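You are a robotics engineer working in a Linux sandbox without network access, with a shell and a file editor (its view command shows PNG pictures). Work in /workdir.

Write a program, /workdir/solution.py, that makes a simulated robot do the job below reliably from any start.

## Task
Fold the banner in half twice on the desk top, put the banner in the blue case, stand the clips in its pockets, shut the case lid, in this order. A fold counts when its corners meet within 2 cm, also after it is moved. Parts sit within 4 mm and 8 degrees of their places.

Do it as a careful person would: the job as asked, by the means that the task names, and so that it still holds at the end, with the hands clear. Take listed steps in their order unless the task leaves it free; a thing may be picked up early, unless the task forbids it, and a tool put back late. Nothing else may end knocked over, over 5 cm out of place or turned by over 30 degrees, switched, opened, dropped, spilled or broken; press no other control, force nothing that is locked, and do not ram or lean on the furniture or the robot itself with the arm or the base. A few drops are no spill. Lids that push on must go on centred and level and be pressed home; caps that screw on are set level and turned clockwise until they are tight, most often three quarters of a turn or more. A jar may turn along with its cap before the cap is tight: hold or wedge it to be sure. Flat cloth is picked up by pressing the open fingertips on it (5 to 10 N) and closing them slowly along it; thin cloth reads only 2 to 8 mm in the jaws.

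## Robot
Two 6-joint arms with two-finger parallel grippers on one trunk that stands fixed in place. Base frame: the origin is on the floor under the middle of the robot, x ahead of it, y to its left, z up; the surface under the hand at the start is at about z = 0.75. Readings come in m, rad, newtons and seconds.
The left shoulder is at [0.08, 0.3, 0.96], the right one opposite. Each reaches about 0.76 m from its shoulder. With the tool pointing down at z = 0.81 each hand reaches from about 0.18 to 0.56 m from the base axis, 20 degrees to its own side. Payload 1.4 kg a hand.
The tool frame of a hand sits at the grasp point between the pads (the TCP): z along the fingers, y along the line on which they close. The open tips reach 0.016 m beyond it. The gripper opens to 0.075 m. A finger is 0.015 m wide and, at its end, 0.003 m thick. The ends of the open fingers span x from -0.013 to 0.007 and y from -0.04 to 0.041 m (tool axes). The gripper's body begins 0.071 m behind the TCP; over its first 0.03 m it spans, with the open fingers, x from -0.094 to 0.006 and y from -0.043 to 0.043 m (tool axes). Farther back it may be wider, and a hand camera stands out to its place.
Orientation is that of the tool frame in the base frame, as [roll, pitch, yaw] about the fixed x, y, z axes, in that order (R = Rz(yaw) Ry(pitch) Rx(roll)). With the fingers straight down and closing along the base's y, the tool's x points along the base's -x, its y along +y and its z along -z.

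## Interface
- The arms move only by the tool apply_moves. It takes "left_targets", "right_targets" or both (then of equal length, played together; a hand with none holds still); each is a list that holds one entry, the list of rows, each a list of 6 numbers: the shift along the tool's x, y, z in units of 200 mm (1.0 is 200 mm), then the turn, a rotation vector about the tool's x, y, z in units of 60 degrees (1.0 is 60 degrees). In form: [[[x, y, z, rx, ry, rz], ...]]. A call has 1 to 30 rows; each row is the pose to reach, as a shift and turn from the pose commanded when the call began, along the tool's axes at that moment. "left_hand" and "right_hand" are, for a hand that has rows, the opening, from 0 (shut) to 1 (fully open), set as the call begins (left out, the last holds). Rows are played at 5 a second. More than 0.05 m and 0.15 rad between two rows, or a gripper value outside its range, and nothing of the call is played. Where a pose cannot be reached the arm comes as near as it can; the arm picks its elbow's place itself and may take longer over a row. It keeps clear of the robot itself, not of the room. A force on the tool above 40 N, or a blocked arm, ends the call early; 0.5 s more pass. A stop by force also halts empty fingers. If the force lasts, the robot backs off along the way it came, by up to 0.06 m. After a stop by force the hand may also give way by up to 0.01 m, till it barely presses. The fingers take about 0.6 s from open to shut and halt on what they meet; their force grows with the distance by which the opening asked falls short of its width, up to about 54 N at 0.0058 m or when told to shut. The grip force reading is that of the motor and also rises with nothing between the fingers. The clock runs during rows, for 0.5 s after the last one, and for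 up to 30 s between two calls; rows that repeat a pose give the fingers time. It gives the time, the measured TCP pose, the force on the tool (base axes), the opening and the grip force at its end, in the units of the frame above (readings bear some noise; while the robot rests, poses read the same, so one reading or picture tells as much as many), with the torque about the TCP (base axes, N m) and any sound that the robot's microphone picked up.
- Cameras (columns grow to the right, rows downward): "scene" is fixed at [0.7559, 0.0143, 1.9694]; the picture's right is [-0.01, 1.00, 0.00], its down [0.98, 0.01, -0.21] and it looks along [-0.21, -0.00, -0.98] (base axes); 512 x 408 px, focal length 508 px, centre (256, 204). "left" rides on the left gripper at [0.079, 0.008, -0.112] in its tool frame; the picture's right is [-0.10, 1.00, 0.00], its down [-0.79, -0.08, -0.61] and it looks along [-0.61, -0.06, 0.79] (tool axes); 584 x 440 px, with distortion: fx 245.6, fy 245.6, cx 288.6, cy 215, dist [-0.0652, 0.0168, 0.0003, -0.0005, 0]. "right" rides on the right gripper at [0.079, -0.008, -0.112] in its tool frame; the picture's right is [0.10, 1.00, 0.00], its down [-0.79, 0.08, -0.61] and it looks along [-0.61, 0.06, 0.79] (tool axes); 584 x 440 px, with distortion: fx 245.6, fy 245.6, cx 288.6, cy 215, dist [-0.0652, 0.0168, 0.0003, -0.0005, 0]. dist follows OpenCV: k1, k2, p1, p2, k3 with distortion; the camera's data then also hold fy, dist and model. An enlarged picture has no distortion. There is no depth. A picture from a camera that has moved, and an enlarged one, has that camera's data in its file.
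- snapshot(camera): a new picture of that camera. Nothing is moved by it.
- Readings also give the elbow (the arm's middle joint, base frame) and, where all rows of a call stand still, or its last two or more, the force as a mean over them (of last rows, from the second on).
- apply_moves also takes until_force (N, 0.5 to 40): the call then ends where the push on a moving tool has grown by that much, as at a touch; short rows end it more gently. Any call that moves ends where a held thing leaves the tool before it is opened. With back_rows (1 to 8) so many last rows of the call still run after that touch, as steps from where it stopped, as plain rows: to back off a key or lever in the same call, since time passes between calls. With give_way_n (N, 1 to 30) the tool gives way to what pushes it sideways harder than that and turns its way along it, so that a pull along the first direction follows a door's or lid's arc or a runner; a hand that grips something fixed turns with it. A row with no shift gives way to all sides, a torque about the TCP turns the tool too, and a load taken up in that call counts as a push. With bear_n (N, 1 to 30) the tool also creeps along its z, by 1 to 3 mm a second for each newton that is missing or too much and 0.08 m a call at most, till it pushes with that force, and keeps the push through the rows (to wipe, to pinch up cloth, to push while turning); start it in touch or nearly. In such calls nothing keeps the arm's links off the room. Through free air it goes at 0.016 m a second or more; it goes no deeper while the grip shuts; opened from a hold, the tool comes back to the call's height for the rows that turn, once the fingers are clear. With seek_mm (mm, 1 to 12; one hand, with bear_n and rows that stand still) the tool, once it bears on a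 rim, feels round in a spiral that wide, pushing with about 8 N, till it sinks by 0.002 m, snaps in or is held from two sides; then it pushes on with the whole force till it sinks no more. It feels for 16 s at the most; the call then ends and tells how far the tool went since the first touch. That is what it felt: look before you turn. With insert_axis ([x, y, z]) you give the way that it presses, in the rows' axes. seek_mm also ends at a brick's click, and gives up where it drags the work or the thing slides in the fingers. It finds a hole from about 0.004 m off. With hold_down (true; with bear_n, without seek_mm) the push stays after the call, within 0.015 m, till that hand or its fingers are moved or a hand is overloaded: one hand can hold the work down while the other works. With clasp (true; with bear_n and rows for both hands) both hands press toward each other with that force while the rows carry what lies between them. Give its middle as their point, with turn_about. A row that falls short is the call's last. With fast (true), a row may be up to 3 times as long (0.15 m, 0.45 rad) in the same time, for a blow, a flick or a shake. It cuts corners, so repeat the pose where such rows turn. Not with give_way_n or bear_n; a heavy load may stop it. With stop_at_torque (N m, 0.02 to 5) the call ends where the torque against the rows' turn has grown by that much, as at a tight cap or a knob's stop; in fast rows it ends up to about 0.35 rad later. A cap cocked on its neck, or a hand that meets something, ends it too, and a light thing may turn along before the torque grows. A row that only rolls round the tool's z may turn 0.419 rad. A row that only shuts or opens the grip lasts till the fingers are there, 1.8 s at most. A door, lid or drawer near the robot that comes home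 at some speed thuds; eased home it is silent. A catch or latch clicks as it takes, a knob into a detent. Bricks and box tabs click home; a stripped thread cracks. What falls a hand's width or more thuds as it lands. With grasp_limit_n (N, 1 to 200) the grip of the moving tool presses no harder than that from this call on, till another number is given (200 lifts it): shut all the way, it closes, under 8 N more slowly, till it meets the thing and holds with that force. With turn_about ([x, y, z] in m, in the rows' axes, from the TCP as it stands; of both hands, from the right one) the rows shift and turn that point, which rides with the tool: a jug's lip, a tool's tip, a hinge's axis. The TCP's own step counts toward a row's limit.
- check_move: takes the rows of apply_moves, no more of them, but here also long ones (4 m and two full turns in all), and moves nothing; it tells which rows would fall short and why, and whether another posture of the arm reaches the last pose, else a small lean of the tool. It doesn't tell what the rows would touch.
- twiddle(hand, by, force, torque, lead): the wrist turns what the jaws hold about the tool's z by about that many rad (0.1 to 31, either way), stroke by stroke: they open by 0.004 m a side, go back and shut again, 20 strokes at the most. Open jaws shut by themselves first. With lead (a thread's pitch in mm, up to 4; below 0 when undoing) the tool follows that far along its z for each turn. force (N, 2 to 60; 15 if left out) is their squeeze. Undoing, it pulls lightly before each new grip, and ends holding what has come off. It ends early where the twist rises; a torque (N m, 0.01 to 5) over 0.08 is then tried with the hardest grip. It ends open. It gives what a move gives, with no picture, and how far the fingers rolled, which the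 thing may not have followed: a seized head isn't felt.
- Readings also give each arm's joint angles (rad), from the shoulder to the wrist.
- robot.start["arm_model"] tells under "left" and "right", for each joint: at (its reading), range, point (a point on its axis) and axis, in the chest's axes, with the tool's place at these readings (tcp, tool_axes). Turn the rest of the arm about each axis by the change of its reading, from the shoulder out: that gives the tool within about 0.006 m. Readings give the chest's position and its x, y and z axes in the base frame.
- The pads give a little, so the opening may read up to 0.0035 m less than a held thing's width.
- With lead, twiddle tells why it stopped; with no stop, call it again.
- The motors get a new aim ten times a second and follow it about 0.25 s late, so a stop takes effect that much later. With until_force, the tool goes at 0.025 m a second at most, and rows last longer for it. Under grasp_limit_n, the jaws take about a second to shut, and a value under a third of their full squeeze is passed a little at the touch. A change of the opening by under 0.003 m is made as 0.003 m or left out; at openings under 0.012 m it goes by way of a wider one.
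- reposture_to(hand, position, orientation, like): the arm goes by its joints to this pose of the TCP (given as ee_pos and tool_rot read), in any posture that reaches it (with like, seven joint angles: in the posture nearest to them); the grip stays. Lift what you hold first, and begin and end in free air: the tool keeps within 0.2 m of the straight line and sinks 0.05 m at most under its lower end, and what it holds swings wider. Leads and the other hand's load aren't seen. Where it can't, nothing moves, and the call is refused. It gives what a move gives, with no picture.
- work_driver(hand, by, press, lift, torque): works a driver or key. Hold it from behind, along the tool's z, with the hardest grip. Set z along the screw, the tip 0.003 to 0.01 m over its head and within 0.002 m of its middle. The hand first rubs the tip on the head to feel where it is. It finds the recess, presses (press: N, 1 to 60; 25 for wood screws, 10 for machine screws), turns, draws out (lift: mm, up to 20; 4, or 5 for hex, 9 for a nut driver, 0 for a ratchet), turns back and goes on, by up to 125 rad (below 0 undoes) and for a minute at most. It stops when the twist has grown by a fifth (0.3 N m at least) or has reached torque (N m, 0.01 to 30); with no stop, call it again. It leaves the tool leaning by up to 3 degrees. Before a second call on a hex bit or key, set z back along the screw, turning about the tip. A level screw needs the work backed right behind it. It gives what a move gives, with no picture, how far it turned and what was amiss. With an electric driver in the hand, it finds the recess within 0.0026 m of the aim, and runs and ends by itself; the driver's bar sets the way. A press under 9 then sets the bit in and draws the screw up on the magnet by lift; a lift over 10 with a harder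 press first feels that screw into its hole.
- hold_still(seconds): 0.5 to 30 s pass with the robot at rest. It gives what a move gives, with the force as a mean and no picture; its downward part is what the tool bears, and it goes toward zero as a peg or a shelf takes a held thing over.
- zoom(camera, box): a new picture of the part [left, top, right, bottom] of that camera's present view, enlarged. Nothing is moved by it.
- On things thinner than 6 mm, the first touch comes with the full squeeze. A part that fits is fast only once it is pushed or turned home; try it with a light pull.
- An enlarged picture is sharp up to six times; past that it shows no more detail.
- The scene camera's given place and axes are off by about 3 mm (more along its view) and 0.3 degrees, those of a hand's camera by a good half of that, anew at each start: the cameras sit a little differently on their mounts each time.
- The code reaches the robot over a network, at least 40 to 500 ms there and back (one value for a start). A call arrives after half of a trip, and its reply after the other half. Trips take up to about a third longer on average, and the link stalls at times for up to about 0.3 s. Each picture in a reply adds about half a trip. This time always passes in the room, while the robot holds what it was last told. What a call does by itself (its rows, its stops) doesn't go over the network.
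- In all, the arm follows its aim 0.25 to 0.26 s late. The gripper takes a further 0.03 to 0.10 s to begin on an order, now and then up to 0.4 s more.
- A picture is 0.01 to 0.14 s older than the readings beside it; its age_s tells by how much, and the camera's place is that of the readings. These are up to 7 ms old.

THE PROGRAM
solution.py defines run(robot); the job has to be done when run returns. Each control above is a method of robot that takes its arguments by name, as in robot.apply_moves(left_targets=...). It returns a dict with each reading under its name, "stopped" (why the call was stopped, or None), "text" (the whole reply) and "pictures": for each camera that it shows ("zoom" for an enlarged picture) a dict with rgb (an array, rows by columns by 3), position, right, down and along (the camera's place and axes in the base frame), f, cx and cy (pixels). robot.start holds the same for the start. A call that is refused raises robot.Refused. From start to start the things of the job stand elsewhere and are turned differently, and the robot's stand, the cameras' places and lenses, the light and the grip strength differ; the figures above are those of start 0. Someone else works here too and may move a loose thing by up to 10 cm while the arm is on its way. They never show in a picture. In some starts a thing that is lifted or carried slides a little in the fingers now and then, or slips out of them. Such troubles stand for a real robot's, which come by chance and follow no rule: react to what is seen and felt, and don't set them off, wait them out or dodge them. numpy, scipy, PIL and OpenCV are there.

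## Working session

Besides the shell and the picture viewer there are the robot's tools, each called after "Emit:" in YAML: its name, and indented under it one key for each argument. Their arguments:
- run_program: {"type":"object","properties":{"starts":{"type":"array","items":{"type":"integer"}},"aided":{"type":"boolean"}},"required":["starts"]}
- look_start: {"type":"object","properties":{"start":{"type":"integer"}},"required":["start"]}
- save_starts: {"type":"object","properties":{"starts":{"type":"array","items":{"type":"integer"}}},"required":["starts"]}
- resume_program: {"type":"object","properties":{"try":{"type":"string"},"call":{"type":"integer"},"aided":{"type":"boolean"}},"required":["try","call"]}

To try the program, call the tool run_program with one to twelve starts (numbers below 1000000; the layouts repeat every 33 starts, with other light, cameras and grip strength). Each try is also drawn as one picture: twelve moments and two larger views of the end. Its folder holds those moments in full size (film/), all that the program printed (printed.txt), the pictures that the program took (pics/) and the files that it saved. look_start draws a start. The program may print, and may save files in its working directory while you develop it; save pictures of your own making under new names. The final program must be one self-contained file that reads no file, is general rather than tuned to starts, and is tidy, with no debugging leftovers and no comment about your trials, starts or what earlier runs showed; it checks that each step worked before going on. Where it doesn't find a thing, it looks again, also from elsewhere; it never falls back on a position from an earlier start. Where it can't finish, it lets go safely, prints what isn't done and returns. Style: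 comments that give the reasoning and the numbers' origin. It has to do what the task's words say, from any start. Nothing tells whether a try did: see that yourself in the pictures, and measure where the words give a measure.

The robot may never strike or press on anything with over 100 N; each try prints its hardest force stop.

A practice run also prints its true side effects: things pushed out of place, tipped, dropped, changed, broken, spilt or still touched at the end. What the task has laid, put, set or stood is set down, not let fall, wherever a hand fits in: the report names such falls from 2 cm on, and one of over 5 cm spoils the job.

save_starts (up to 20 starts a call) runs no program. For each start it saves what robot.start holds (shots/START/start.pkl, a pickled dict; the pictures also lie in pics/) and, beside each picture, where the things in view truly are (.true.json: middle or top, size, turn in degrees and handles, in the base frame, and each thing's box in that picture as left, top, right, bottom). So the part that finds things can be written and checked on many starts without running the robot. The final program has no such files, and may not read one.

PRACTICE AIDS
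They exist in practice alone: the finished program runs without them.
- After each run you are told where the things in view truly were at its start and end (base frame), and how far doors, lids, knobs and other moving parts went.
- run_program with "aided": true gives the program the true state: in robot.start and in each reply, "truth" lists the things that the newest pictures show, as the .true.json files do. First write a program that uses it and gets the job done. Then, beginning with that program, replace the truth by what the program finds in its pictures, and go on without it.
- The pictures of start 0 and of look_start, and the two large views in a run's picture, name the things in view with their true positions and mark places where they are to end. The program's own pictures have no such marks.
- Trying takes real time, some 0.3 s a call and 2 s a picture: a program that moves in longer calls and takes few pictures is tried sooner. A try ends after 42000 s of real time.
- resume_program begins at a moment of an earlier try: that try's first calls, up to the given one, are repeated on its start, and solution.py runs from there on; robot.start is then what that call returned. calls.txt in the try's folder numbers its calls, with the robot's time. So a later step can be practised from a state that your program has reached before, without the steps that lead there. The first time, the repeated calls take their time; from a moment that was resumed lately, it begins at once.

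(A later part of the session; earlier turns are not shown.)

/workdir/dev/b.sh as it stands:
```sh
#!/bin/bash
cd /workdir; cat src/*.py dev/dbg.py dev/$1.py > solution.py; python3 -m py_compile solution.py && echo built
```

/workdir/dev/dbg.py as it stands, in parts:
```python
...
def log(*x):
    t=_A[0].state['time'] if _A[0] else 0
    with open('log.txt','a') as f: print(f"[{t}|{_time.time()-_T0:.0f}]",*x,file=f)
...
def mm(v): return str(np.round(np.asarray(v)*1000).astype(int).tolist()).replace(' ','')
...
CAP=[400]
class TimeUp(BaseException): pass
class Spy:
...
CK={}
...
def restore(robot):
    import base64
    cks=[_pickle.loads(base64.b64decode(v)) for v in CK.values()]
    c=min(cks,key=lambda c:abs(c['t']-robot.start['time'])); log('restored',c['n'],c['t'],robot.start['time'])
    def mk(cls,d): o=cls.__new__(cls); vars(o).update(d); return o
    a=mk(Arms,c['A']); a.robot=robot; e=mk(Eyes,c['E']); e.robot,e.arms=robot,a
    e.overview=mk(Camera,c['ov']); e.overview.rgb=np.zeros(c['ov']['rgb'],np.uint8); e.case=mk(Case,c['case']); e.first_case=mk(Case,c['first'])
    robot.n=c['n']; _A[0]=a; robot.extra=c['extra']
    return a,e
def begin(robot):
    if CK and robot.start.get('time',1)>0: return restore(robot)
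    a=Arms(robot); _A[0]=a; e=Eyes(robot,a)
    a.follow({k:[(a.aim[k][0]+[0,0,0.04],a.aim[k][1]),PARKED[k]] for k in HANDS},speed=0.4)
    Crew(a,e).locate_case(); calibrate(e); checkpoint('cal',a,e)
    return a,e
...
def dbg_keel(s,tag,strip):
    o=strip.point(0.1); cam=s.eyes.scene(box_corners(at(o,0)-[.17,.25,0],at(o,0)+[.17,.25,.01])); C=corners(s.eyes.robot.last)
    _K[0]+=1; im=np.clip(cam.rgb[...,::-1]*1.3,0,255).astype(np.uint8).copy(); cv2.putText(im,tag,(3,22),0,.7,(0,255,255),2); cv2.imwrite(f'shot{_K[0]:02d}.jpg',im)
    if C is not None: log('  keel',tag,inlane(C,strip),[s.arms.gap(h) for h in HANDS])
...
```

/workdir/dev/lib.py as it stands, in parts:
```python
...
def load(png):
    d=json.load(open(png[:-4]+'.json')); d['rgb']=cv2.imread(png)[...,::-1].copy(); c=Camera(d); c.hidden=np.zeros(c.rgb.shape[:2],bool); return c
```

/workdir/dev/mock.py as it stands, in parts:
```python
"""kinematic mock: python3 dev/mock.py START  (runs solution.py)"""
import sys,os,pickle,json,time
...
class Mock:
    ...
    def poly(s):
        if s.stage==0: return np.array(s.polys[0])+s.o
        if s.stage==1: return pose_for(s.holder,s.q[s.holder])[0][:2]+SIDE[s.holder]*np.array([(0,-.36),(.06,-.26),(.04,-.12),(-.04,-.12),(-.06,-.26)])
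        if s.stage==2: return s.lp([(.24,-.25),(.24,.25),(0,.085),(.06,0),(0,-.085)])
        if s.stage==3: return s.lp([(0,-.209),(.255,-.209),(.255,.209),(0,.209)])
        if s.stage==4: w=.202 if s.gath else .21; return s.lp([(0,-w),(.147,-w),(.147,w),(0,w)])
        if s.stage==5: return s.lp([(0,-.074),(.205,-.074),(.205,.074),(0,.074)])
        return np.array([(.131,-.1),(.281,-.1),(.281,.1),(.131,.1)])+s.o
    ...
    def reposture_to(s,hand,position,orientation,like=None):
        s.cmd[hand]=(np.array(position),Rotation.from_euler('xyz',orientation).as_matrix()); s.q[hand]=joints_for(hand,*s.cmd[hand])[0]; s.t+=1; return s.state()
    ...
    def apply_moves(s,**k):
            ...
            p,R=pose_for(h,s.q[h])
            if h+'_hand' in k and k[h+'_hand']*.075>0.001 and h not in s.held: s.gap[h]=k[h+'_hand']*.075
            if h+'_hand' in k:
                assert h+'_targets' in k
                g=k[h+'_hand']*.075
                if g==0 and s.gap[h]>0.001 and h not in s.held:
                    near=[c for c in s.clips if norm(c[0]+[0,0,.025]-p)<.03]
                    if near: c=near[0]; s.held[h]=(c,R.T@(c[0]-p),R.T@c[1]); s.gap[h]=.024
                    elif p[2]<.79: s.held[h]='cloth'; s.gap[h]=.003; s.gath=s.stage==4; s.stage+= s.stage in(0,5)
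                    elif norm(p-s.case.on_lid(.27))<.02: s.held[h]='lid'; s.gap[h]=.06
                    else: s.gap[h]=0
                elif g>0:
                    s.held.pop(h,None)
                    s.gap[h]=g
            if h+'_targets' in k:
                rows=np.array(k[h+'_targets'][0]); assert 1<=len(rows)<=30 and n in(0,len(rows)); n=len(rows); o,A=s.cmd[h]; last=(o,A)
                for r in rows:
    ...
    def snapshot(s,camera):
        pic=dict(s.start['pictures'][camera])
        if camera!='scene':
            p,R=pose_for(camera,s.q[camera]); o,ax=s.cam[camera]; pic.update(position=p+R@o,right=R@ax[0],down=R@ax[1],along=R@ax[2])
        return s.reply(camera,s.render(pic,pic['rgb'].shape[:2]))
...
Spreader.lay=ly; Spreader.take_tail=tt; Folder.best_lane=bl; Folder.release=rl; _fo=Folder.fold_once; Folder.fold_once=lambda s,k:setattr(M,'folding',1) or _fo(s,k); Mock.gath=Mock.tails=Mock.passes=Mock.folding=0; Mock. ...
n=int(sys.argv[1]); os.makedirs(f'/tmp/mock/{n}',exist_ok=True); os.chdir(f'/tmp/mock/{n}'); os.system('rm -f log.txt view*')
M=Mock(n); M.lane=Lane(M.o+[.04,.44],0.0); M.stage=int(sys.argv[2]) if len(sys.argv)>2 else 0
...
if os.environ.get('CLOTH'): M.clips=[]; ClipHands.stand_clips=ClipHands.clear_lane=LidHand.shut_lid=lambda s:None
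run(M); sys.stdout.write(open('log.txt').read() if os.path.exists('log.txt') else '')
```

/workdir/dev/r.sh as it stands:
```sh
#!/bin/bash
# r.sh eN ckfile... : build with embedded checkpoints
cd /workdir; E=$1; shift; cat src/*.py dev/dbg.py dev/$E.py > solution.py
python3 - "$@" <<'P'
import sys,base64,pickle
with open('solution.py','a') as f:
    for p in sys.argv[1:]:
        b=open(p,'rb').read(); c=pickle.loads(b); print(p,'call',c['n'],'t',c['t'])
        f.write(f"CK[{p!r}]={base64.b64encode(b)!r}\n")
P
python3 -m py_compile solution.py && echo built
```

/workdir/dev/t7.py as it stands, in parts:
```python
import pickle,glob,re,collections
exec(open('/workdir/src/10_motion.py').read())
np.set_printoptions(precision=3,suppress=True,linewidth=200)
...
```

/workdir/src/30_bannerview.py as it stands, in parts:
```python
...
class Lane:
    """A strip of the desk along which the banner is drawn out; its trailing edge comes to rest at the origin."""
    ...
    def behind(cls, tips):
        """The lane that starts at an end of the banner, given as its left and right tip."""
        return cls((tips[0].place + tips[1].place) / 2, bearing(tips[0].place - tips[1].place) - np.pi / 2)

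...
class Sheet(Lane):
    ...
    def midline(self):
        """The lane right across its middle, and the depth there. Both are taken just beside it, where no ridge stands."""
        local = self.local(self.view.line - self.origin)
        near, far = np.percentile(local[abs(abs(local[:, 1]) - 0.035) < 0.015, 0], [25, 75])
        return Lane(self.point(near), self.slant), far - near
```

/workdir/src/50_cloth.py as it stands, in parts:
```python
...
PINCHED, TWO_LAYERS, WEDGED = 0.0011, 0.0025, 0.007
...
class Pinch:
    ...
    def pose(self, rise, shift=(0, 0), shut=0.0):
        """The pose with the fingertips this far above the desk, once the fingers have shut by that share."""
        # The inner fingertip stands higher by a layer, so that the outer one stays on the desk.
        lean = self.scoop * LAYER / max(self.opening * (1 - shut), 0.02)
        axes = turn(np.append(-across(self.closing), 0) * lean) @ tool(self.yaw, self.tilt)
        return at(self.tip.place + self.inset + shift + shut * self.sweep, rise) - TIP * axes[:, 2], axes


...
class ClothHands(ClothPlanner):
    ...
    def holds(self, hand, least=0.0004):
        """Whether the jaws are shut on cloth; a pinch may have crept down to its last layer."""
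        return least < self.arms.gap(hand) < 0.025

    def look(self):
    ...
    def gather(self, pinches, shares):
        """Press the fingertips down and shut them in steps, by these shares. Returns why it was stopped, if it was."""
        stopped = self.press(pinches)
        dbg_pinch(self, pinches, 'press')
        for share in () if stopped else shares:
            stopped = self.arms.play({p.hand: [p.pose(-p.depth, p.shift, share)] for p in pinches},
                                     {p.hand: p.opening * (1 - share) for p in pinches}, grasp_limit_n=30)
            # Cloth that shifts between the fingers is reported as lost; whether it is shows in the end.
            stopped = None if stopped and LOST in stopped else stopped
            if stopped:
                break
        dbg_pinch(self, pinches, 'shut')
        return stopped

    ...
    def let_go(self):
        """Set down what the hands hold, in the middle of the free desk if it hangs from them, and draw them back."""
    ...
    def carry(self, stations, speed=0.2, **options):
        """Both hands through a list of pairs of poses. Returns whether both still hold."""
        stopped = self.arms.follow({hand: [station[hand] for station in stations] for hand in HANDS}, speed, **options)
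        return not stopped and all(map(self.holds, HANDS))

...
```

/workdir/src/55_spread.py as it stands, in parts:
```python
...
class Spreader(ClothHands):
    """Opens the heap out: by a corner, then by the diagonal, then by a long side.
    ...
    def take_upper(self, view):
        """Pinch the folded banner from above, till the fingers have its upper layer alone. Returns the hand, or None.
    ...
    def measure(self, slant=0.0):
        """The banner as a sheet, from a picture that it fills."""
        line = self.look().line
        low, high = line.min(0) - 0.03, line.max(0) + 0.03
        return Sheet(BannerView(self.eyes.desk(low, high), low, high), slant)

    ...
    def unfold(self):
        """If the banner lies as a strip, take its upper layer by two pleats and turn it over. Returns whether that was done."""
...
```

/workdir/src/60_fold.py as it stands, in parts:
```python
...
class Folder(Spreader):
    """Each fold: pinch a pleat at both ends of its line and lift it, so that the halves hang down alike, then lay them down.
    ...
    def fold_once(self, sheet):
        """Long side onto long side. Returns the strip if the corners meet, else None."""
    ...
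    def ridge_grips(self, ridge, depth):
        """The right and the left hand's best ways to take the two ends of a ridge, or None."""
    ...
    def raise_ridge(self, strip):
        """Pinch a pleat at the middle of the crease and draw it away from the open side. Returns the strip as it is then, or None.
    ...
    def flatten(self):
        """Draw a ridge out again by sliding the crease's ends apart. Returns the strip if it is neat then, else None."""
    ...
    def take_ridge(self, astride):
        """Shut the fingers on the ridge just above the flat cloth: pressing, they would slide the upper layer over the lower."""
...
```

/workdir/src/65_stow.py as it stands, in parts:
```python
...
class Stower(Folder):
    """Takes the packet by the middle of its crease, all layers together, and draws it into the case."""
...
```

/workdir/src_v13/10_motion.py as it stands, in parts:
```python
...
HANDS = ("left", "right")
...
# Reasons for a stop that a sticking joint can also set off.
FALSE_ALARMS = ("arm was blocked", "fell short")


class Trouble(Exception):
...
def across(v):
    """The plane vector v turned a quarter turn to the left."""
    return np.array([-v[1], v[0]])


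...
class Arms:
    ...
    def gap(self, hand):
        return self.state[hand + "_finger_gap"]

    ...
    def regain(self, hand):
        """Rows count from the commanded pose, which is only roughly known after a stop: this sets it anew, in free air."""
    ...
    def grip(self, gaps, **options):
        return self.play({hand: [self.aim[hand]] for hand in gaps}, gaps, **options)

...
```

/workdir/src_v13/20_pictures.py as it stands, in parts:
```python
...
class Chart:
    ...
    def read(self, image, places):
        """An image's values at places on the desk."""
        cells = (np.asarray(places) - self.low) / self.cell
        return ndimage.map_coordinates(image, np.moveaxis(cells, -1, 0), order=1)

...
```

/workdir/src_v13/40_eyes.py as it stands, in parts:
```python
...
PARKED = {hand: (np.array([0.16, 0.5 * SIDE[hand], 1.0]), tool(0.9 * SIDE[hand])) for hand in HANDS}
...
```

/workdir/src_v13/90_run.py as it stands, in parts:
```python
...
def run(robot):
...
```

```bash
cd /workdir; python3 - <<'P'
def sub(path, old, new):
    s=open(path).read(); assert s.count(old)==1,(path,old[:60],s.count(old)); open(path,'w').write(s.replace(old,new))
sub('src/10_motion.py','''FALSE_ALARMS = ("arm was blocked", "fell short")
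''','''FALSE_ALARMS = ("arm was blocked", "fell short")
LOST = "left the tool"  # cloth that only shifts between the fingers is reported so too; whether it is lost shows in the end
''')
sub('src/50_cloth.py','''            # Cloth that shifts between the fingers is reported as lost; whether it is shows in the end.
''','')
open('dev/dbg.py','a').write('''
def dbg_light(s,hands):
    a=s.arms
    if not all(s.holds(h,PINCHED) for h in hands): return ''
    a.grip(dict.fromkeys(hands,0.0),grasp_limit_n=4,wait=2,despite=(LOST,)); g=[a.gap(h) for h in hands]
    a.grip(dict.fromkeys(hands,0.0),grasp_limit_n=30,despite=(LOST,)); return f'light {g} again {[a.gap(h) for h in hands]}'
LIGHT=[False]
def dbg_nip(s,ps,tag):
    a=s.arms
    for p in ps:
        t=a.pose(p.hand)[0]-a.aim[p.hand][0]
        p.note=getattr(p,'note','')+f" {tag} {1000*t[:2]@p.closing:.0f},{1000*t[:2]@across(p.closing):.0f},{1000*t[2]:.0f}"
        if tag=='risen' and (LIGHT[0] or len(ps)==1): s.eyes.robot.snapshot(camera=p.hand)
        if tag!='risen':
            log('pleat',p.hand[0],mm(p.tip.place),f'yaw {np.degrees(p.yaw):.0f} tilt {p.tilt:.1f}',p.note,'gap',a.gap(p.hand)); p.note=''
            if LIGHT[0] or len(ps)==1: s.eyes.robot.snapshot(camera=p.hand)
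    if tag=='nipped' and LIGHT[0]: log('  ',dbg_light(s,[p.hand for p in ps]))
def _lit(f):
    def g(s,*k):
        LIGHT[0]=True
        try: return f(s,*k)
        finally: LIGHT[0]=False
    return g
Folder.fold_once=_lit(Folder.fold_once); Spreader.unfold=_lit(Spreader.unfold)
''')
sub('dev/mock.py','w=.202 if s.gath else .21','w=[.21,.2,.192,.192][min(s.gath,3)]')
sub('dev/mock.py','s.gath=s.stage==4;','s.gath+=s.stage==4;')
sub('dev/mock.py','n=int(sys.argv[1]);','''_fl=Folder.flatten; _tk=Folder.take_ridge; Mock.fails=int(os.environ.get('FAILS',0))
def fl(s): M.gath=0; return _fl(s)
def tk(s,k):
    r=_tk(s,k); M.fails-=1; return r and M.fails<0
Folder.flatten=fl; Folder.take_ridge=tk
n=int(sys.argv[1]);''')
P
dev/b.sh e26; FAILS=1 CLOTH=1 python3 dev/mock.py 7 3 2>&1 | cut -c1-170 | grep -v " cal \|clips" | head -90
```

```text
built
[1.9|1] case [435,-315] [ -0. 105.] 1.0
[20.6|3] sheet [299,124] -0.0 w 420 d [256,257,257,257,257] ext [258,422] corners [('1', 90), ('2', 90)] A 0.108
[20.6|3]   TRUE 3:[0,210,4] 0:[1,-208,4] 2:[255,210,4] 1:[256,-208,4]
[20.6|3] ROUND turn True
[32.4|3] pleat l [343,335] yaw 90 tilt 0.0  press -0,-0,-20 shut -0,-0,-20 risen 0,-0,0 nipped 0,-0,0 gap 0.003
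[32.4|3] pleat r [341,-85] yaw 90 tilt 0.0  press 0,0,-20 shut 0,0,-20 risen 0,-0,-0 nipped 0,-0,-0 gap 0.003
[36.2|3] taut 372
[36.2|3]    taut ['[47,55,42,30]', '[30,42,62,55]']
[36.2|5] lane [295,138] 0.0 cost 1.2
[42.2|6]    shaken [[4,-41,-32],[29,-41,-32],[29,1,-32],[4,1,-32]] [255,418,255,418]
[50.0|6] MOCK stage 3 lane [35,453] 0.0
[57.0|6] sheet [295,138] 0.0 w 419 d [257,257,257,257,257] ext [257,420] corners [('2', 90), ('1', 90)] A 0.108
[57.0|6]   TRUE 3:[1,209,4] 0:[0,-209,4] 2:[256,209,4] 1:[255,-209,4]
[57.0|6] case [435,-315] [ -0. 105.] 1.0
[57.0|6] checkpoint flat_43 43
[57.0|9] plan ([('[443,347]', 90, 0), ('[444,-73]', 90, 0)], '[350,108]') 1.6
[69.0|9] pleat l [443,347] yaw 90 tilt 0.0  press -0,-0,-20 shut -0,-0,-20 risen 0,-0,0 nipped 0,-0,0 gap 0.003
[69.0|9] pleat r [444,-73] yaw 90 tilt 0.0  press -0,-0,-20 shut -0,-0,-20 risen 0,-0,0 nipped 0,-0,0 gap 0.003
[71.6|10]    light [0.003, 0.003] again [0.003, 0.003]
[77.9|10]    still [[84,-179,-168],[339,-179,-168],[339,239,-168],[84,239,-168]] span 380
[83.0|10]    down [[-186,-179,-9],[69,-179,-9],[69,239,-9],[-186,239,-9]] span 380
[89.6|10] sheet [349,108] 0.0 w 421 d [149,149,148,149,149] ext [150,422] corners [('1', 90), ('1', 91)] A 0.063
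[89.6|10] FOLD1 true 0 True top-bottom l,r ['[0,0,0]', '[0,0,0]'] [[1,-210,4],[1,-210,4],[1,210,4],[1,210,4]]
[89.6|10] checkpoint fold1_69 69
[100.6|10] pleat l [505,108] yaw 0 tilt 0.0  press 0,0,-20 shut 0,0,-20 risen -0,-1,-1 nipped -0,-1,-1 gap 0.003
[102.8|10] pleat l [505,108] yaw 0 tilt 0.0  dragged 0,0,0 gap 0.003
[108.8|11] sheet [350,107] 0.0 w 401 d [148,148,149,149,148] ext [149,403] corners [('2', 90), ('1', 91)] A 0.06
[108.8|11]   keel ridge [[1,-200,4],[1,-200,4],[1,200,4],[1,200,4]] [0.04, 0.04]
[108.8|11] RIDGE True 15 gathered [20,20]
[116.0|11] pleat l [505,108] yaw 0 tilt 0.0  risen -0,-0,0 nipped -0,-0,0 gap 0.003
[117.3|11] pleat l [505,108] yaw 0 tilt 0.0  dragged 1,-0,-1 gap 0.003
[123.3|11] sheet [350,108] -0.0 w 385 d [148,149,148,149,149] ext [150,387] corners [('2', 91), ('1', 91)] A 0.058
[123.3|11]   keel ridge [[1,-192,4],[1,-192,4],[1,192,4],[1,192,4]] [0.04, 0.04]
[123.3|11] RIDGE True 10 gathered [36,36]
[128.1|11]    hover r [0,0,0]
[134.8|11] MOCK low right 0.749
[135.7|11] MOCK low right 0.744
[136.6|11] MOCK low right 0.748
[138.4|11]    risen -20 [0,0,0]
[143.0|11]    shut [0,0,0] 0.003 light [0.003] again [0.003]
[143.0|11]   keel right [[1,-192,4],[1,-192,4],[-1,192,4],[-1,192,4]] [0.04, 0.003]
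[147.6|12] sheet [349,108] 0.0 w 421 d [149,149,148,149,149] ext [150,422] corners [('1', 90), ('1', 91)] A 0.063
[159.1|12] sheet [349,108] 0.0 w 421 d [149,149,148,149,149] ext [150,422] corners [('1', 90), ('1', 91)] A 0.063
[159.1|12] FOLD1 true 0 True top-bottom l,r ['[0,0,0]', '[0,0,0]'] [[1,-210,4],[1,-210,4],[1,210,4],[1,210,4]]
[159.1|12] checkpoint fold1_136 136
[170.1|12] pleat l [505,108] yaw 0 tilt 0.0  press 0,0,-20 shut 0,0,-20 risen -0,-0,-1 nipped -0,-0,-1 gap 0.003
[172.3|12] pleat l [505,108] yaw 0 tilt 0.0  dragged 0,0,0 gap 0.003
[187.2|12] sheet [350,107] 0.0 w 401 d [148,148,149,149,148] ext [149,403] corners [('2', 90), ('1', 91)] A 0.06
[187.2|12]   keel ridge [[1,-200,4],[1,-200,4],[1,200,4],[1,200,4]] [0.04, 0.04]
[187.2|12] RIDGE True 15 gathered [20,20]
[194.4|12] pleat l [505,108] yaw 0 tilt 0.0  risen 0,-0,0 nipped 0,-0,0 gap 0.003
[195.7|12] pleat l [505,108] yaw 0 tilt 0.0  dragged 1,-0,-1 gap 0.003
[201.7|13] sheet [350,108] -0.0 w 385 d [148,149,148,149,149] ext [150,387] corners [('2', 91), ('1', 91)] A 0.058
[201.7|13]   keel ridge [[1,-192,4],[1,-192,4],[1,192,4],[1,192,4]] [0.04, 0.04]
[201.7|13] RIDGE True 10 gathered [36,36]
[206.5|13]    hover r [0,0,0]
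[213.2|13] MOCK low right 0.749
[214.1|13] MOCK low right 0.744
[215.0|13] MOCK low right 0.748
[216.8|13]    risen -20 [0,0,0]
[221.4|13]    shut [0,0,0] 0.003 light [0.003] again [0.003]
[221.4|13]   keel right [[1,-192,4],[1,-192,4],[-1,192,4],[-1,192,4]] [0.04, 0.003]
[225.4|13]    hover l [0,0,0]
[235.7|13]    risen -19 [0,0,0]
[242.1|13]    shut [0,0,0] 0.003 light [0.003] again [0.003]
[242.1|13]   keel left [[1,-192,4],[1,-192,4],[-1,192,4],[-1,192,4]] [0.003, 0.003]
[242.1|16] plan [368,108] [(-0.15, 0.45), (0.75, 0.0)] ('[404,232]', -1.5) 1.4
[253.0|16]    still [[140,-416,-230],[140,-416,-230],[140,-32,-230],[140,-32,-230]] span 118
[268.1|16]    down [[120,-77,-10],[120,-77,-10],[-263,-50,-10],[-263,-50,-10]] span 117
[277.9|16]    opened 0 [[0,-74,4],[0,-74,4],[0,-74,4],[0,-74,4]]
[280.8|16]    FOLD2 150 0 [[0,-74,4],[0,-74,4],[0,-74,4],[0,-74,4]]
[280.8|17] case [435,-315] [ -0. 105.] 1.0
[282.1|17]    risen -24 [-1,0,1]
[285.8|17]    shut [-1,0,1] 0.003 light [0.003] again [0.003]
[295.4|17]    inside 0 [[-44,-100,4],[-44,-100,4],[-44,-100,4],[-44,-100,4]]
[300.8|18] case [435,-315] [ -0. 105.] 0.92
[300.8|18] sheet [466,-213] -1.57 w 150 d [201,201,202,200,201] ext [202,152] corners [('1', 90), ('1', 90)] A 0.03
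[300.8|18] STOWED x [-45,107] y [-99,103] rim [104,124]
[300.8|18] FOLD3 true 0 True [[202,-75,4],[202,-75,4],[202,-75,4],[202,-75,4]]
[300.8|18] checkpoint fold3_251 251
[300.8|18]   ban stowed [[391,-415,4],[391,-415,4],[391,-415,4],[391,-415,4]] 0 -750 [0,0,0,0]
```

```bash
cd /workdir; cat > dev/e29.py <<'E'
def main(robot):
    CAP[0]=440
    a,e=begin(robot)
    if CK:
        a.adrift|=set(HANDS)
        for h in HANDS: a.regain(h)
    cloth=Stower(a,e)
    strip=cloth.fold_once(cloth.measure())
    ridged=strip and cloth.raise_ridge(strip)
    grips=ridged and cloth.ridge_grips(*ridged.midline())
    if grips: log('TAKE',cloth.take_ridge(grips[0]))
    cloth.let_go()
    log('FLATTEN',bool(cloth.flatten()))
    def peek(ps):
        cloth.carry([{p.hand:p.pose(0.09,[0.05,0]) for p in ps}],0.15); dbg_keel(cloth,'unfolding',Lane.behind([p.tip for p in ps])); raise TimeUp()
    cloth.turn_over=peek; cloth.open_out=lambda h:None
    cloth.unfold()
E
dev/r.sh e29 runs/031_start7/ck_flat.pkl; CLOTH=1 python3 - <<'P'
import sys,re
src=open('/workdir/dev/mock.py').read().replace("run(M); sys","""
CK.clear(); M.stage=4
def main(robot):
    a,e=begin(robot); c=Stower(a,e); log('unf',c.unfold()); M.stage=4; log('up',c.take_upper(c.look()))
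run(M); sys""")
sys.argv=['m','7','4']; exec(src)
P
```

```text
runs/031_start7/ck_flat.pkl call 381 t 614.2
built
[1.9|1] case [435,-315] [ -0. 105.] 1.0
[1.9|1] cal scene [-0.3  0.4 -0.1] [-0.02 -0.01  0.01] 1.0
[4.4|2] cal right [ 0.2 -0.2 -0. ] [ 0.02  0.03 -0.02] 1.0
[6.9|2] cal right [-0.2 -0.  -0. ] [-0.02 -0.04  0.01] 1.0
[10.0|2] cal right [-0.2  0.3  0.2] [ 0.   -0.01  0.02] 0.99
[15.4|3] cal left [-0.1 -0.1  0.3] [0.06 0.02 0.03] 1.0
[17.3|3] cal left [ 0.1 -0.  -0.3] [-0.1  -0.01 -0.01] 0.99
[20.6|3] clips []
[20.6|3] clips []
[20.6|3] checkpoint cal 18
[20.6|3] sheet [300,125] -0.0 w 421 d [148,149,149,148,148] ext [149,423] corners [('1', 90), ('1', 90)] A 0.063
[20.6|3] UNFOLD True
[32.8|4] pleat l [342,325] yaw 90 tilt 0.0  press 0,0,-20 shut 22,-0,-21 risen -0,0,0 nipped -0,0,0 gap 0.003
[32.8|4] pleat r [341,-76] yaw 90 tilt 0.0  press -0,-0,-20 shut -22,0,-21 risen 0,0,-0 nipped 0,0,-0 gap 0.003
[35.4|4]    light [0.003, 0.003] again [0.003, 0.003]
[40.0|4] unf False
[50.7|5] pinch l [367,-17] ang 180 yaw -90 tilt 0.0 askew 0  press 0,-0,-20 shut 23,0,-22 up 23,1,22 gap 0.003
[65.8|5] pinch l [363,265] ang 180 yaw -90 tilt 0.0 askew 0  press 0,-0,-20 shut 22,-0,-21 up 22,-0,23 gap 0.003
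[80.9|5] pinch l [330,50] ang 180 yaw -90 tilt 0.0 askew 0  press 0,-0,-20 shut 23,0,-21 up 22,1,23 gap 0.003
[80.9|6] up left
```

Emit:
resume_program:
  try: "031_start7"
  call: 175
  aided: true

```text
start 7: the program ran to its end; ended at 281 s after 3 calls; force stops 0; side effects: none; picture: runs/049_start7/film.png
truly, at the start (base frame, m): banner middle [0.59, 0.12, 0.768], its own corners [[0.455, 0.172, 0.764], [0.521, 0.113, 0.752], [0.703, 0.124, 0.751], [0.7, 0.203, 0.751]], 29% lying open; desk top top [0.535, 0.01, 0.75], turned -90.0 degrees; banner case top [0.466, -0.315, 0.754], turned -90.0 degrees; orange banner clip middle [0.304, 0.394, 0.765], turned 3.0 degrees; orange banner clip middle [0.606, 0.417, 0.765], turned -67.0 degrees; orange banner clip middle [0.298, 0.315, 0.765], turned -77.0 degrees; orange banner clip middle [0.426, 0.386, 0.765], turned 152.0 degrees; case lid middle [0.601, -0.315, 0.924], turned to 105.0 degrees (shut 0.0, open 105.0); blue case middle [0.435, -0.315, 0.772], turned -90.0 degrees
truly, at the end (base frame, m): banner middle [0.441, 0.146, 0.751], its own corners [[0.309, 0.355, 0.751], [0.53, 0.351, 0.751], [0.516, -0.064, 0.752], [0.295, -0.058, 0.751]], 88% lying open; desk top top [0.535, 0.01, 0.75], turned -90.0 degrees; banner case top [0.466, -0.315, 0.754], turned -90.0 degrees; orange banner clip middle [0.304, 0.467, 0.765], turned 37.0 degrees; orange banner clip middle [0.606, 0.417, 0.765], turned -67.0 degrees; orange banner clip middle [0.374, 0.471, 0.765], turned 30.0 degrees; orange banner clip middle [0.446, 0.475, 0.765], turned -154.0 degrees; case lid middle [0.601, -0.315, 0.924], turned to 105.0 degrees (shut 0.0, open 105.0); blue case middle [0.435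, -0.315, 0.772], turned -90.0 degrees
truly, parts that move: case lid turns from 0 (shut) to 105 (open) degrees: 105 at the start, 105 to 105 on the way, 105 at the end; right cable flap turns from 0 (shut) to 100 (open) degrees: -0 at the start, -0 to -0 on the way, -0 at the end
```

```bash
cd /workdir; cat runs/049_start7/log.txt
```

```text
[0|2400] restored 381 614.2 278.4
[280.5|2410] w = next((view for view in views if view.found), None)
                                  ^^^^^
  File "solution.py", line 1136, in banner
    return BannerView(camera or self.desk(low, high), low, high)
                                ~~~~~~~~~^^^^^^^^^^^
  File "solution.py", line 1119, in desk
    return self.without_lid(self.scene(box_corners(at(low, 0), at(high, 0.03))))
                            ~~~~~~~~~~^^^^^^^^^^^^^^^^^^^^^^^^^^^^^^^^^^^^^^^^^
  File "solution.py", line 1024, in scene
    camera.hidden = self._behind_arms(camera, HANDS)
                    ~~~~~~~~~~~~~~~~~^^^^^^^^^^^^^^^
  File "solution.py", line 1048, in _behind_arms
    point, axes = self.arms.pose(hand)
                  ~~~~~~~~~~~~~~^^^^^^
  File "solution.py", line 298, in pose
    return point + self.shift[hand], axes
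                   ^^^^^^^^^^
AttributeError: 'Arms' object has no attribute 'shift'
```

```bash
cd /workdir; python3 - <<'P'
s=open('dev/dbg.py').read()
old="a=mk(Arms,c['A']); a.robot=robot;"
assert old in s
s=s.replace(old,"a=mk(Arms,{'shift':{h:np.zeros(3) for h in HANDS},'clicks':0,'adrift':set(),**c['A']}); a.robot=robot;")
open('dev/dbg.py','w').write(s)
import pickle
c=pickle.load(open('runs/031_start7/ck_flat.pkl','rb')); print(c['A'].keys(),c['E'].keys(),c['ov'].keys(),c['case'].keys())
P
sed -n 1,30p src/40_eyes.py | grep -n "self\.[a-z_]* *[,=]"; grep -n -A14 "^class Camera" src/20_pictures.py; grep -n -A6 "^class Case" src/27_models.py; dev/r.sh e29 runs/031_start7/ck_flat.pkl;  CLOTH=1 python3 - <<'P' | cut -c1-150 | tail -22
import sys,re
src=open('/workdir/dev/mock.py').read().replace("run(M); sys","""
M.start['time']=5
for h in HANDS: M.reposture_to(h,PARKED[h][0],Rotation.from_matrix(PARKED[h][1]).as_euler('xyz'))
run(M); sys""")
sys.argv=['m','7','3']; exec(src)
P
```

```text
dict_keys(['state', 'zero_error', 'sent', 'aim', 'lead', 'clicks', 'adrift']) dict_keys(['scene_error', 'mount_error']) dict_keys(['rgb', 'position', 'axes', 'focal', 'centre', 'lens']) dict_keys(['place', 'yaw', 'lid'])
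13:        self.robot, self.arms = robot, arms
14:        self.overview = Camera(robot.start["pictures"]["scene"])
15:        self.scene_error = np.zeros(6)
16:        self.mount_error = {hand: np.zeros(6) for hand in HANDS}
17:        self.case = self.first_case = None
28:        camera = camera.moved(self.scene_error, self.overview.position)
6:class Camera:
7-    """A picture together with the place that it was taken from."""
8-
9-    def __init__(self, picture):
10-        self.rgb = np.asarray(picture["rgb"])
11-        self.position = np.array(picture["position"], float)
12-        self.axes = np.array([picture["right"], picture["down"], picture["along"]], float).T
13-        self.focal = np.array([picture["f"], picture.get("fy", picture["f"])], float)
14-        # The given centre counts from the picture's corner, the pixel indices from a pixel's middle.
15-        self.centre = np.array([picture["cx"], picture["cy"]], float) - 0.5
16-        self.lens = np.array(picture.get("dist", np.zeros(5)), float)
17-
18-    def moved(self, change, pivot):
19-        """This camera shifted by change[:3] and turned about the pivot by change[3:]."""
20-        camera, spin = copy(self), turn(change[3:])
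39:class Case:
40-    """Where the case stands and how far its lid is open."""
41-
42-    def __init__(self, x, y, yaw, lid=LID_OPEN):
43-        self.place, self.yaw, self.lid = np.array([x, y]), yaw, lid
44-
45-    def point(self, local):
runs/031_start7/ck_flat.pkl call 381 t 614.2
built
[55.0|4]   keel ridge [[6,-194,4],[6,-194,4],[3,206,4],[3,206,4]] [0.04, 0.04]
[55.0|4] RIDGE True 15 gathered [21,22]
[62.0|4] pleat l [474,130] yaw -0 tilt 0.0  risen 0,0,0 nipped 0,0,0 gap 0.003
[63.3|4] pleat l [474,130] yaw -0 tilt 0.0  dragged -1,1,-1 gap 0.003
[69.1|5] sheet [319,133] -0.01 w 387 d [149,148,149,150,149] ext [150,388] corners [('1', 89), ('1', 90)] A 0.058
[69.1|5]   keel ridge [[6,-186,4],[6,-186,4],[3,198,4],[3,198,4]] [0.04, 0.04]
[69.1|5] RIDGE True 9 gathered [38,38]
[74.1|5]    hover r [0,0,0]
[84.4|5]    risen -19 [0,-1,-1]
[89.0|5]    shut [0,0,3] 0.003 light [0.003] again [0.003]
[89.0|5]   keel right [[6,-187,4],[6,-187,4],[2,197,4],[2,197,4]] [0.04, 0.003]
[89.0|5] TAKE True
[93.8|5] sheet [319,132] -0.01 w 425 d [149,150,149,150,149] ext [150,425] corners [('1', 90), ('2', 89)] A 0.063
[105.3|5] sheet [319,132] -0.01 w 425 d [149,150,149,150,149] ext [150,425] corners [('1', 90), ('2', 89)] A 0.063
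[105.3|5] FOLD1 true 0 True top-bottom l,r ['[0,0,0]', '[0,0,0]'] [[6,-204,4],[6,-204,4],[2,216,4],[2,216,4]]
[105.3|5] checkpoint fold1_478 478
[105.3|5] FLATTEN True
[105.3|6] sheet [319,132] -0.01 w 425 d [149,150,149,150,149] ext [150,425] corners [('1', 90), ('2', 89)] A 0.063
[105.3|6] UNFOLD True
[117.5|6] pleat l [363,334] yaw 90 tilt 0.0  press -0,-0,-20 shut -22,0,-21 risen 0,0,0 nipped 0,0,0 gap 0.003
[117.5|6] pleat r [360,-71] yaw 90 tilt 0.0  press -0,-0,-20 shut -22,0,-21 risen 0,-0,0 nipped 0,-0,0 gap 0.003
[120.1|7]    light [0.003, 0.003] again [0.003, 0.003]
```

```bash
cd /workdir && ls && tail -n 60 dev/e29.py && tail -c 3000 solution.py
```

```text
__pycache__
dev
old
pics
runs
shots
solution.py
src
src_v1
src_v10
src_v11
src_v12
src_v13
src_v2
src_v3
src_v4
src_v5
src_v6
src_v7
src_v8
src_v9
start0
v
def main(robot):
    CAP[0]=440
    a,e=begin(robot)
    if CK:
        a.adrift|=set(HANDS)
        for h in HANDS: a.regain(h)
    cloth=Stower(a,e)
    strip=cloth.fold_once(cloth.measure())
    ridged=strip and cloth.raise_ridge(strip)
    grips=ridged and cloth.ridge_grips(*ridged.midline())
    if grips: log('TAKE',cloth.take_ridge(grips[0]))
    cloth.let_go()
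    log('FLATTEN',bool(cloth.flatten()))
    def peek(ps):
        cloth.carry([{p.hand:p.pose(0.09,[0.05,0]) for p in ps}],0.15); dbg_keel(cloth,'unfolding',Lane.behind([p.tip for p in ps])); raise TimeUp()
    cloth.turn_over=peek; cloth.open_out=lambda h:None
    cloth.unfold()
tDlYEGJUe//rhR64UeuGWMDmNoZXN0IHBvc2l0aW9ulF2UKEe/Gjbi6xxDLUe/Kjbi6xxDLUc/7rkjopx3mmWMCmNoZXN0IGF4ZXOUXZQoXZQoRz/wAAAAAAAARwAAAAAAAAAARwAAAAAAAAAAZV2UKEcAAAAAAAAAAEc/8AAAAAAAAEcAAAAAAAAAAGVdlChHAAAAAAAAAABHAAAAAAAAAABHP/AAAAAAAABlZXWMCnplcm9fZXJyb3KUfZQojARsZWZ0lIwWbnVtcHkuX2NvcmUubXVsdGlhcnJheZSMDF9yZWNvbnN0cnVjdJSTlIwFbnVtcHmUjAduZGFycmF5lJOUSwCFlEMBYpSHlFKUKEsBSwaFlGg3jAVkdHlwZZSTlIwCZjiUiYiHlFKUKEsDjAE8lE5OTkr/////Sv////9LAHSUYolDMGHxeFt1cpC/IFn/mObjjz8xMOg8ANOWv2EymSPVdZc/BRX5e2gXoT9Y5tq1yo+hP5R0lGKMBXJpZ2h0lGg2aDlLAIWUaDuHlFKUKEsBSwaFlGhDiUMwSledGGc6dr8nIHxK5Ah1v/Qecnlwr2M/hJMfYb1pjT8GQhiLMJyBP8qRfjbWhqU/lHSUYnWMBHNlbnSUfZQoaDNoNmg5SwCFlGg7h5RSlChLAUsDhZRoQ4lDGDP3QRb9MsQ/vFu9W62W3z+sk7JKn/LvP5R0lGJoNmg5SwCFlGg7h5RSlChLAUsDSwOGlGhDiUNIGlcASKnC4r9zTecwa+jpvzWu5LvfIp0/6PNx0KLr6b/hbXrpvcPiPw3CaWxuxXG/S6X1+AX6ir8aq3NnlTSavx9lbSmb/O+/lHSUYoaUaEhoNmg5SwCFlGg7h5RSlChLAUsDhZRoQ4lDGJu6SqVkpsQ/DUj06RQw4L/CIdxMl/TvP5R0lGJoNmg5SwCFlGg7h5RSlChLAUsDSwOGlGhDiUNIWJx+ap7C5L8WNdYqBFroP561txnPDWu/S+wCbAha6D8TZ1LcqcLkP7fB5m6JJUw/+wrW1gnoZj/iQCYV0AVgv+gORcrz/++/lHSUYoaUdYwDYWltlH2UKGgzaDZoOUsAhZRoO4eUUpQoSwFLA4WUaEOJQxh7FK5H4XrEPwAAAAAAAOA/AAAAAAAA8D+UdJRiaDZoOUsAhZRoO4eUUpQoSwFLA0sDhpRoQ4lDSBzikpY65OO/PahdmAMR6b+6UJSuZwunPEOoXZgDEem/FuKSljrk4z93wc+pRKqGvCC6J7x1Jaa8vqwP/CNWrDwCAAAAAADwv5R0lGKGlGhIaDZoOUsAhZRoO4eUUpQoSwFLA4WUaEOJQxh7FK5H4XrEPwAAAAAAAOC/AAAAAAAA8D+UdJRiaDZoOUsAhZRoO4eUUpQoSwFLA0sDhpRoQ4lDSB/ikpY65OO/OahdmAMR6T8MrrcaAxekPEeoXZgDEek/GOKSljrk4z/A7HDrHwJtPBbYL5oqLqE8jzBwH90jn7wEAAAAAADwv5R0lGKGlHWMBGxlYWSUfZQoaDNoNmg5SwCFlGg7h5RSlChLAUsGhZRoQ4lDMDmdUqJG33E/OZ1Sokbfkb/1YbcDcZiMP3eJycJUcoU/OnVA42IFeT93icnCVHKFP5R0lGJoSGg2aDlLAIWUaDuHlFKUKEsBSwaFlGhDiUMwOZ1Sokbfcb85nVKiRt+RP/VhtwNxmIy/d4nJwlRyhT+2dUDjYgV5P4cZINuGSIA/lHSUYnWMBmNsaWNrc5RLAIwGYWRyaWZ0lI+UdYwBRZR9lCiMC3NjZW5lX2Vycm9ylGg2aDlLAIWUaDuHlFKUKEsBSwaFlGhDiUMwzO8n0YbFcL+Jv0D0Vl88PzSXaI7MaGs/W2WB0TRQcr9HcjQrYydpvxuS5JTywIG/lHSUYowLbW91bnRfZXJyb3KUfZQoaDNoNmg5SwCFlGg7h5RSlChLAUsGhZRoQ4lDMIozm52iCle/oiPyUpDpMD+FFanXWkgsP3U7XcIrzl6/hgq+kramNj/i2RBkTm0sP5R0lGJoSGg2aDlLAIWUaDuHlFKUKEsBSwaFlGhDiUMw5GM2XSxhV7+V0XwpAjEyv+RWtFOvs0w/GHkuotNzQj/l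vpejDUUYv9GwAxQxuDY/lHSUYnV1jAJvdpR9lCiMA3JnYpRNmAFNAAJLA4eUjAhwb3NpdGlvbpRoNmg5SwCFlGg7h5RSlChLAUsDhZRoQ4lDGMBbIEHxY9w/UrgehetR3D9HcvkP6bf+P5R0lGKMBGF4ZXOUaDZoOUsAhZRoO4eUUpQoSwFLA0sDhpRoQ4hDSAYSFD/G3O+/AiuHFtnOtz8AAAAAAAAAAGZmZmZmZrY/0ZFc/kP67T+QoPgx5q7Vv1TjpZvEIKC/1edqK/aX1b8ldQKaCBvuv5R0lGKMBWZvY2FslGg2aDlLAIWUaDuHlFKUKEsBSwKFlGhDiUMQzczMzMw0eUDNzMzMzDR5QJR0lGKMBmNlbnRyZZRoNmg5SwCFlGg7h5RSlChLAUsChZRoQ4lDEAAAAAAA8G9AAAAAAABwaUCUdJRijARsZW5zlGg2aDlLAIWUaDuHlFKUKEsBSwWFlGhDiUMoAAAAAAAAAAAAAAAAAAAAAAAAAAAAAAAAAAAAAAAAAAAAAAAAAAAAAJR0lGJ1jARjYXNllH2UKIwFcGxhY2WUaDZoOUsAhZRoO4eUUpQoSwFLAoWUaEOJQxB2T6dW/YfbP5OFdPv2KtS/lHSUYowDeWF3lGg0jAZzY2FsYXKUk5RoQ0MI3SMDUFNUdr+UhpRSlIwDbGlklGjhaENDCPKJT+JPUv0/lIaUUpR1jAVmaXJzdJR9lCho2Gg2aDlLAIWUaDuHlFKUKEsBSwKFlGhDiUMQNViY6T0F3D+xD4LCrqXTv5R0lGJo32jhaENDCGRctdLFoFo/lIaUUpRo5WjhaENDCJGmu19fOf0/lIaUUpR1jAVleHRyYZROjAF0lEdAgzGZmZmZmnUu'
```

```bash
cd /workdir && cp -r src src_v14 && ls src_v14 | wc -l
```

```text
16
```

Emit:
resume_program:
  try: "031_start7"
  call: 175
  aided: true

```text
start 7: the program ran to its end; ended at 415 s after 104 calls; force stops 0; side effects: banner is still touched; picture: runs/050_start7/film.png
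truly, at the start (base frame, m): banner middle [0.59, 0.12, 0.768], its own corners [[0.455, 0.172, 0.764], [0.521, 0.113, 0.752], [0.703, 0.124, 0.751], [0.7, 0.203, 0.751]], 29% lying open; desk top top [0.535, 0.01, 0.75], turned -90.0 degrees; banner case top [0.466, -0.315, 0.754], turned -90.0 degrees; orange banner clip middle [0.304, 0.394, 0.765], turned 3.0 degrees; orange banner clip middle [0.606, 0.417, 0.765], turned -67.0 degrees; orange banner clip middle [0.298, 0.315, 0.765], turned -77.0 degrees; orange banner clip middle [0.426, 0.386, 0.765], turned 152.0 degrees; case lid middle [0.601, -0.315, 0.924], turned to 105.0 degrees (shut 0.0, open 105.0); blue case middle [0.435, -0.315, 0.772], turned -90.0 degrees
truly, at the end (base frame, m): banner middle [0.457, 0.138, 0.777], its own corners [[0.429, 0.33, 0.84], [0.362, 0.337, 0.751], [0.386, -0.072, 0.753], [0.477, -0.064, 0.818]], 50% lying open; desk top top [0.535, 0.01, 0.75], turned -90.0 degrees; banner case top [0.466, -0.315, 0.754], turned -90.0 degrees; orange banner clip middle [0.304, 0.467, 0.765], turned 37.0 degrees; orange banner clip middle [0.606, 0.417, 0.765], turned -67.0 degrees; orange banner clip middle [0.374, 0.471, 0.765], turned 30.0 degrees; orange banner clip middle [0.446, 0.475, 0.765], turned -154.0 degrees; case lid middle [0.601, -0.315, 0.924], turned to 105.0 degrees (shut 0.0, open 105.0); blue case middle [0.435, -0.315, 0.772], turned -90.0 degrees; right cable flap middle [0.842, 0.251, 0.752], turned to -0.0 degrees (shut 0.0, open 100.0)
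truly, parts that move: case lid turns from 0 (shut) to 105 (open) degrees: 105 at the start, 105 to 105 on the way, 105 at the end; right cable flap turns from 0 (shut) to 100 (open) degrees: -0 at the start, -0 to -0 on the way, -0 at the end
```

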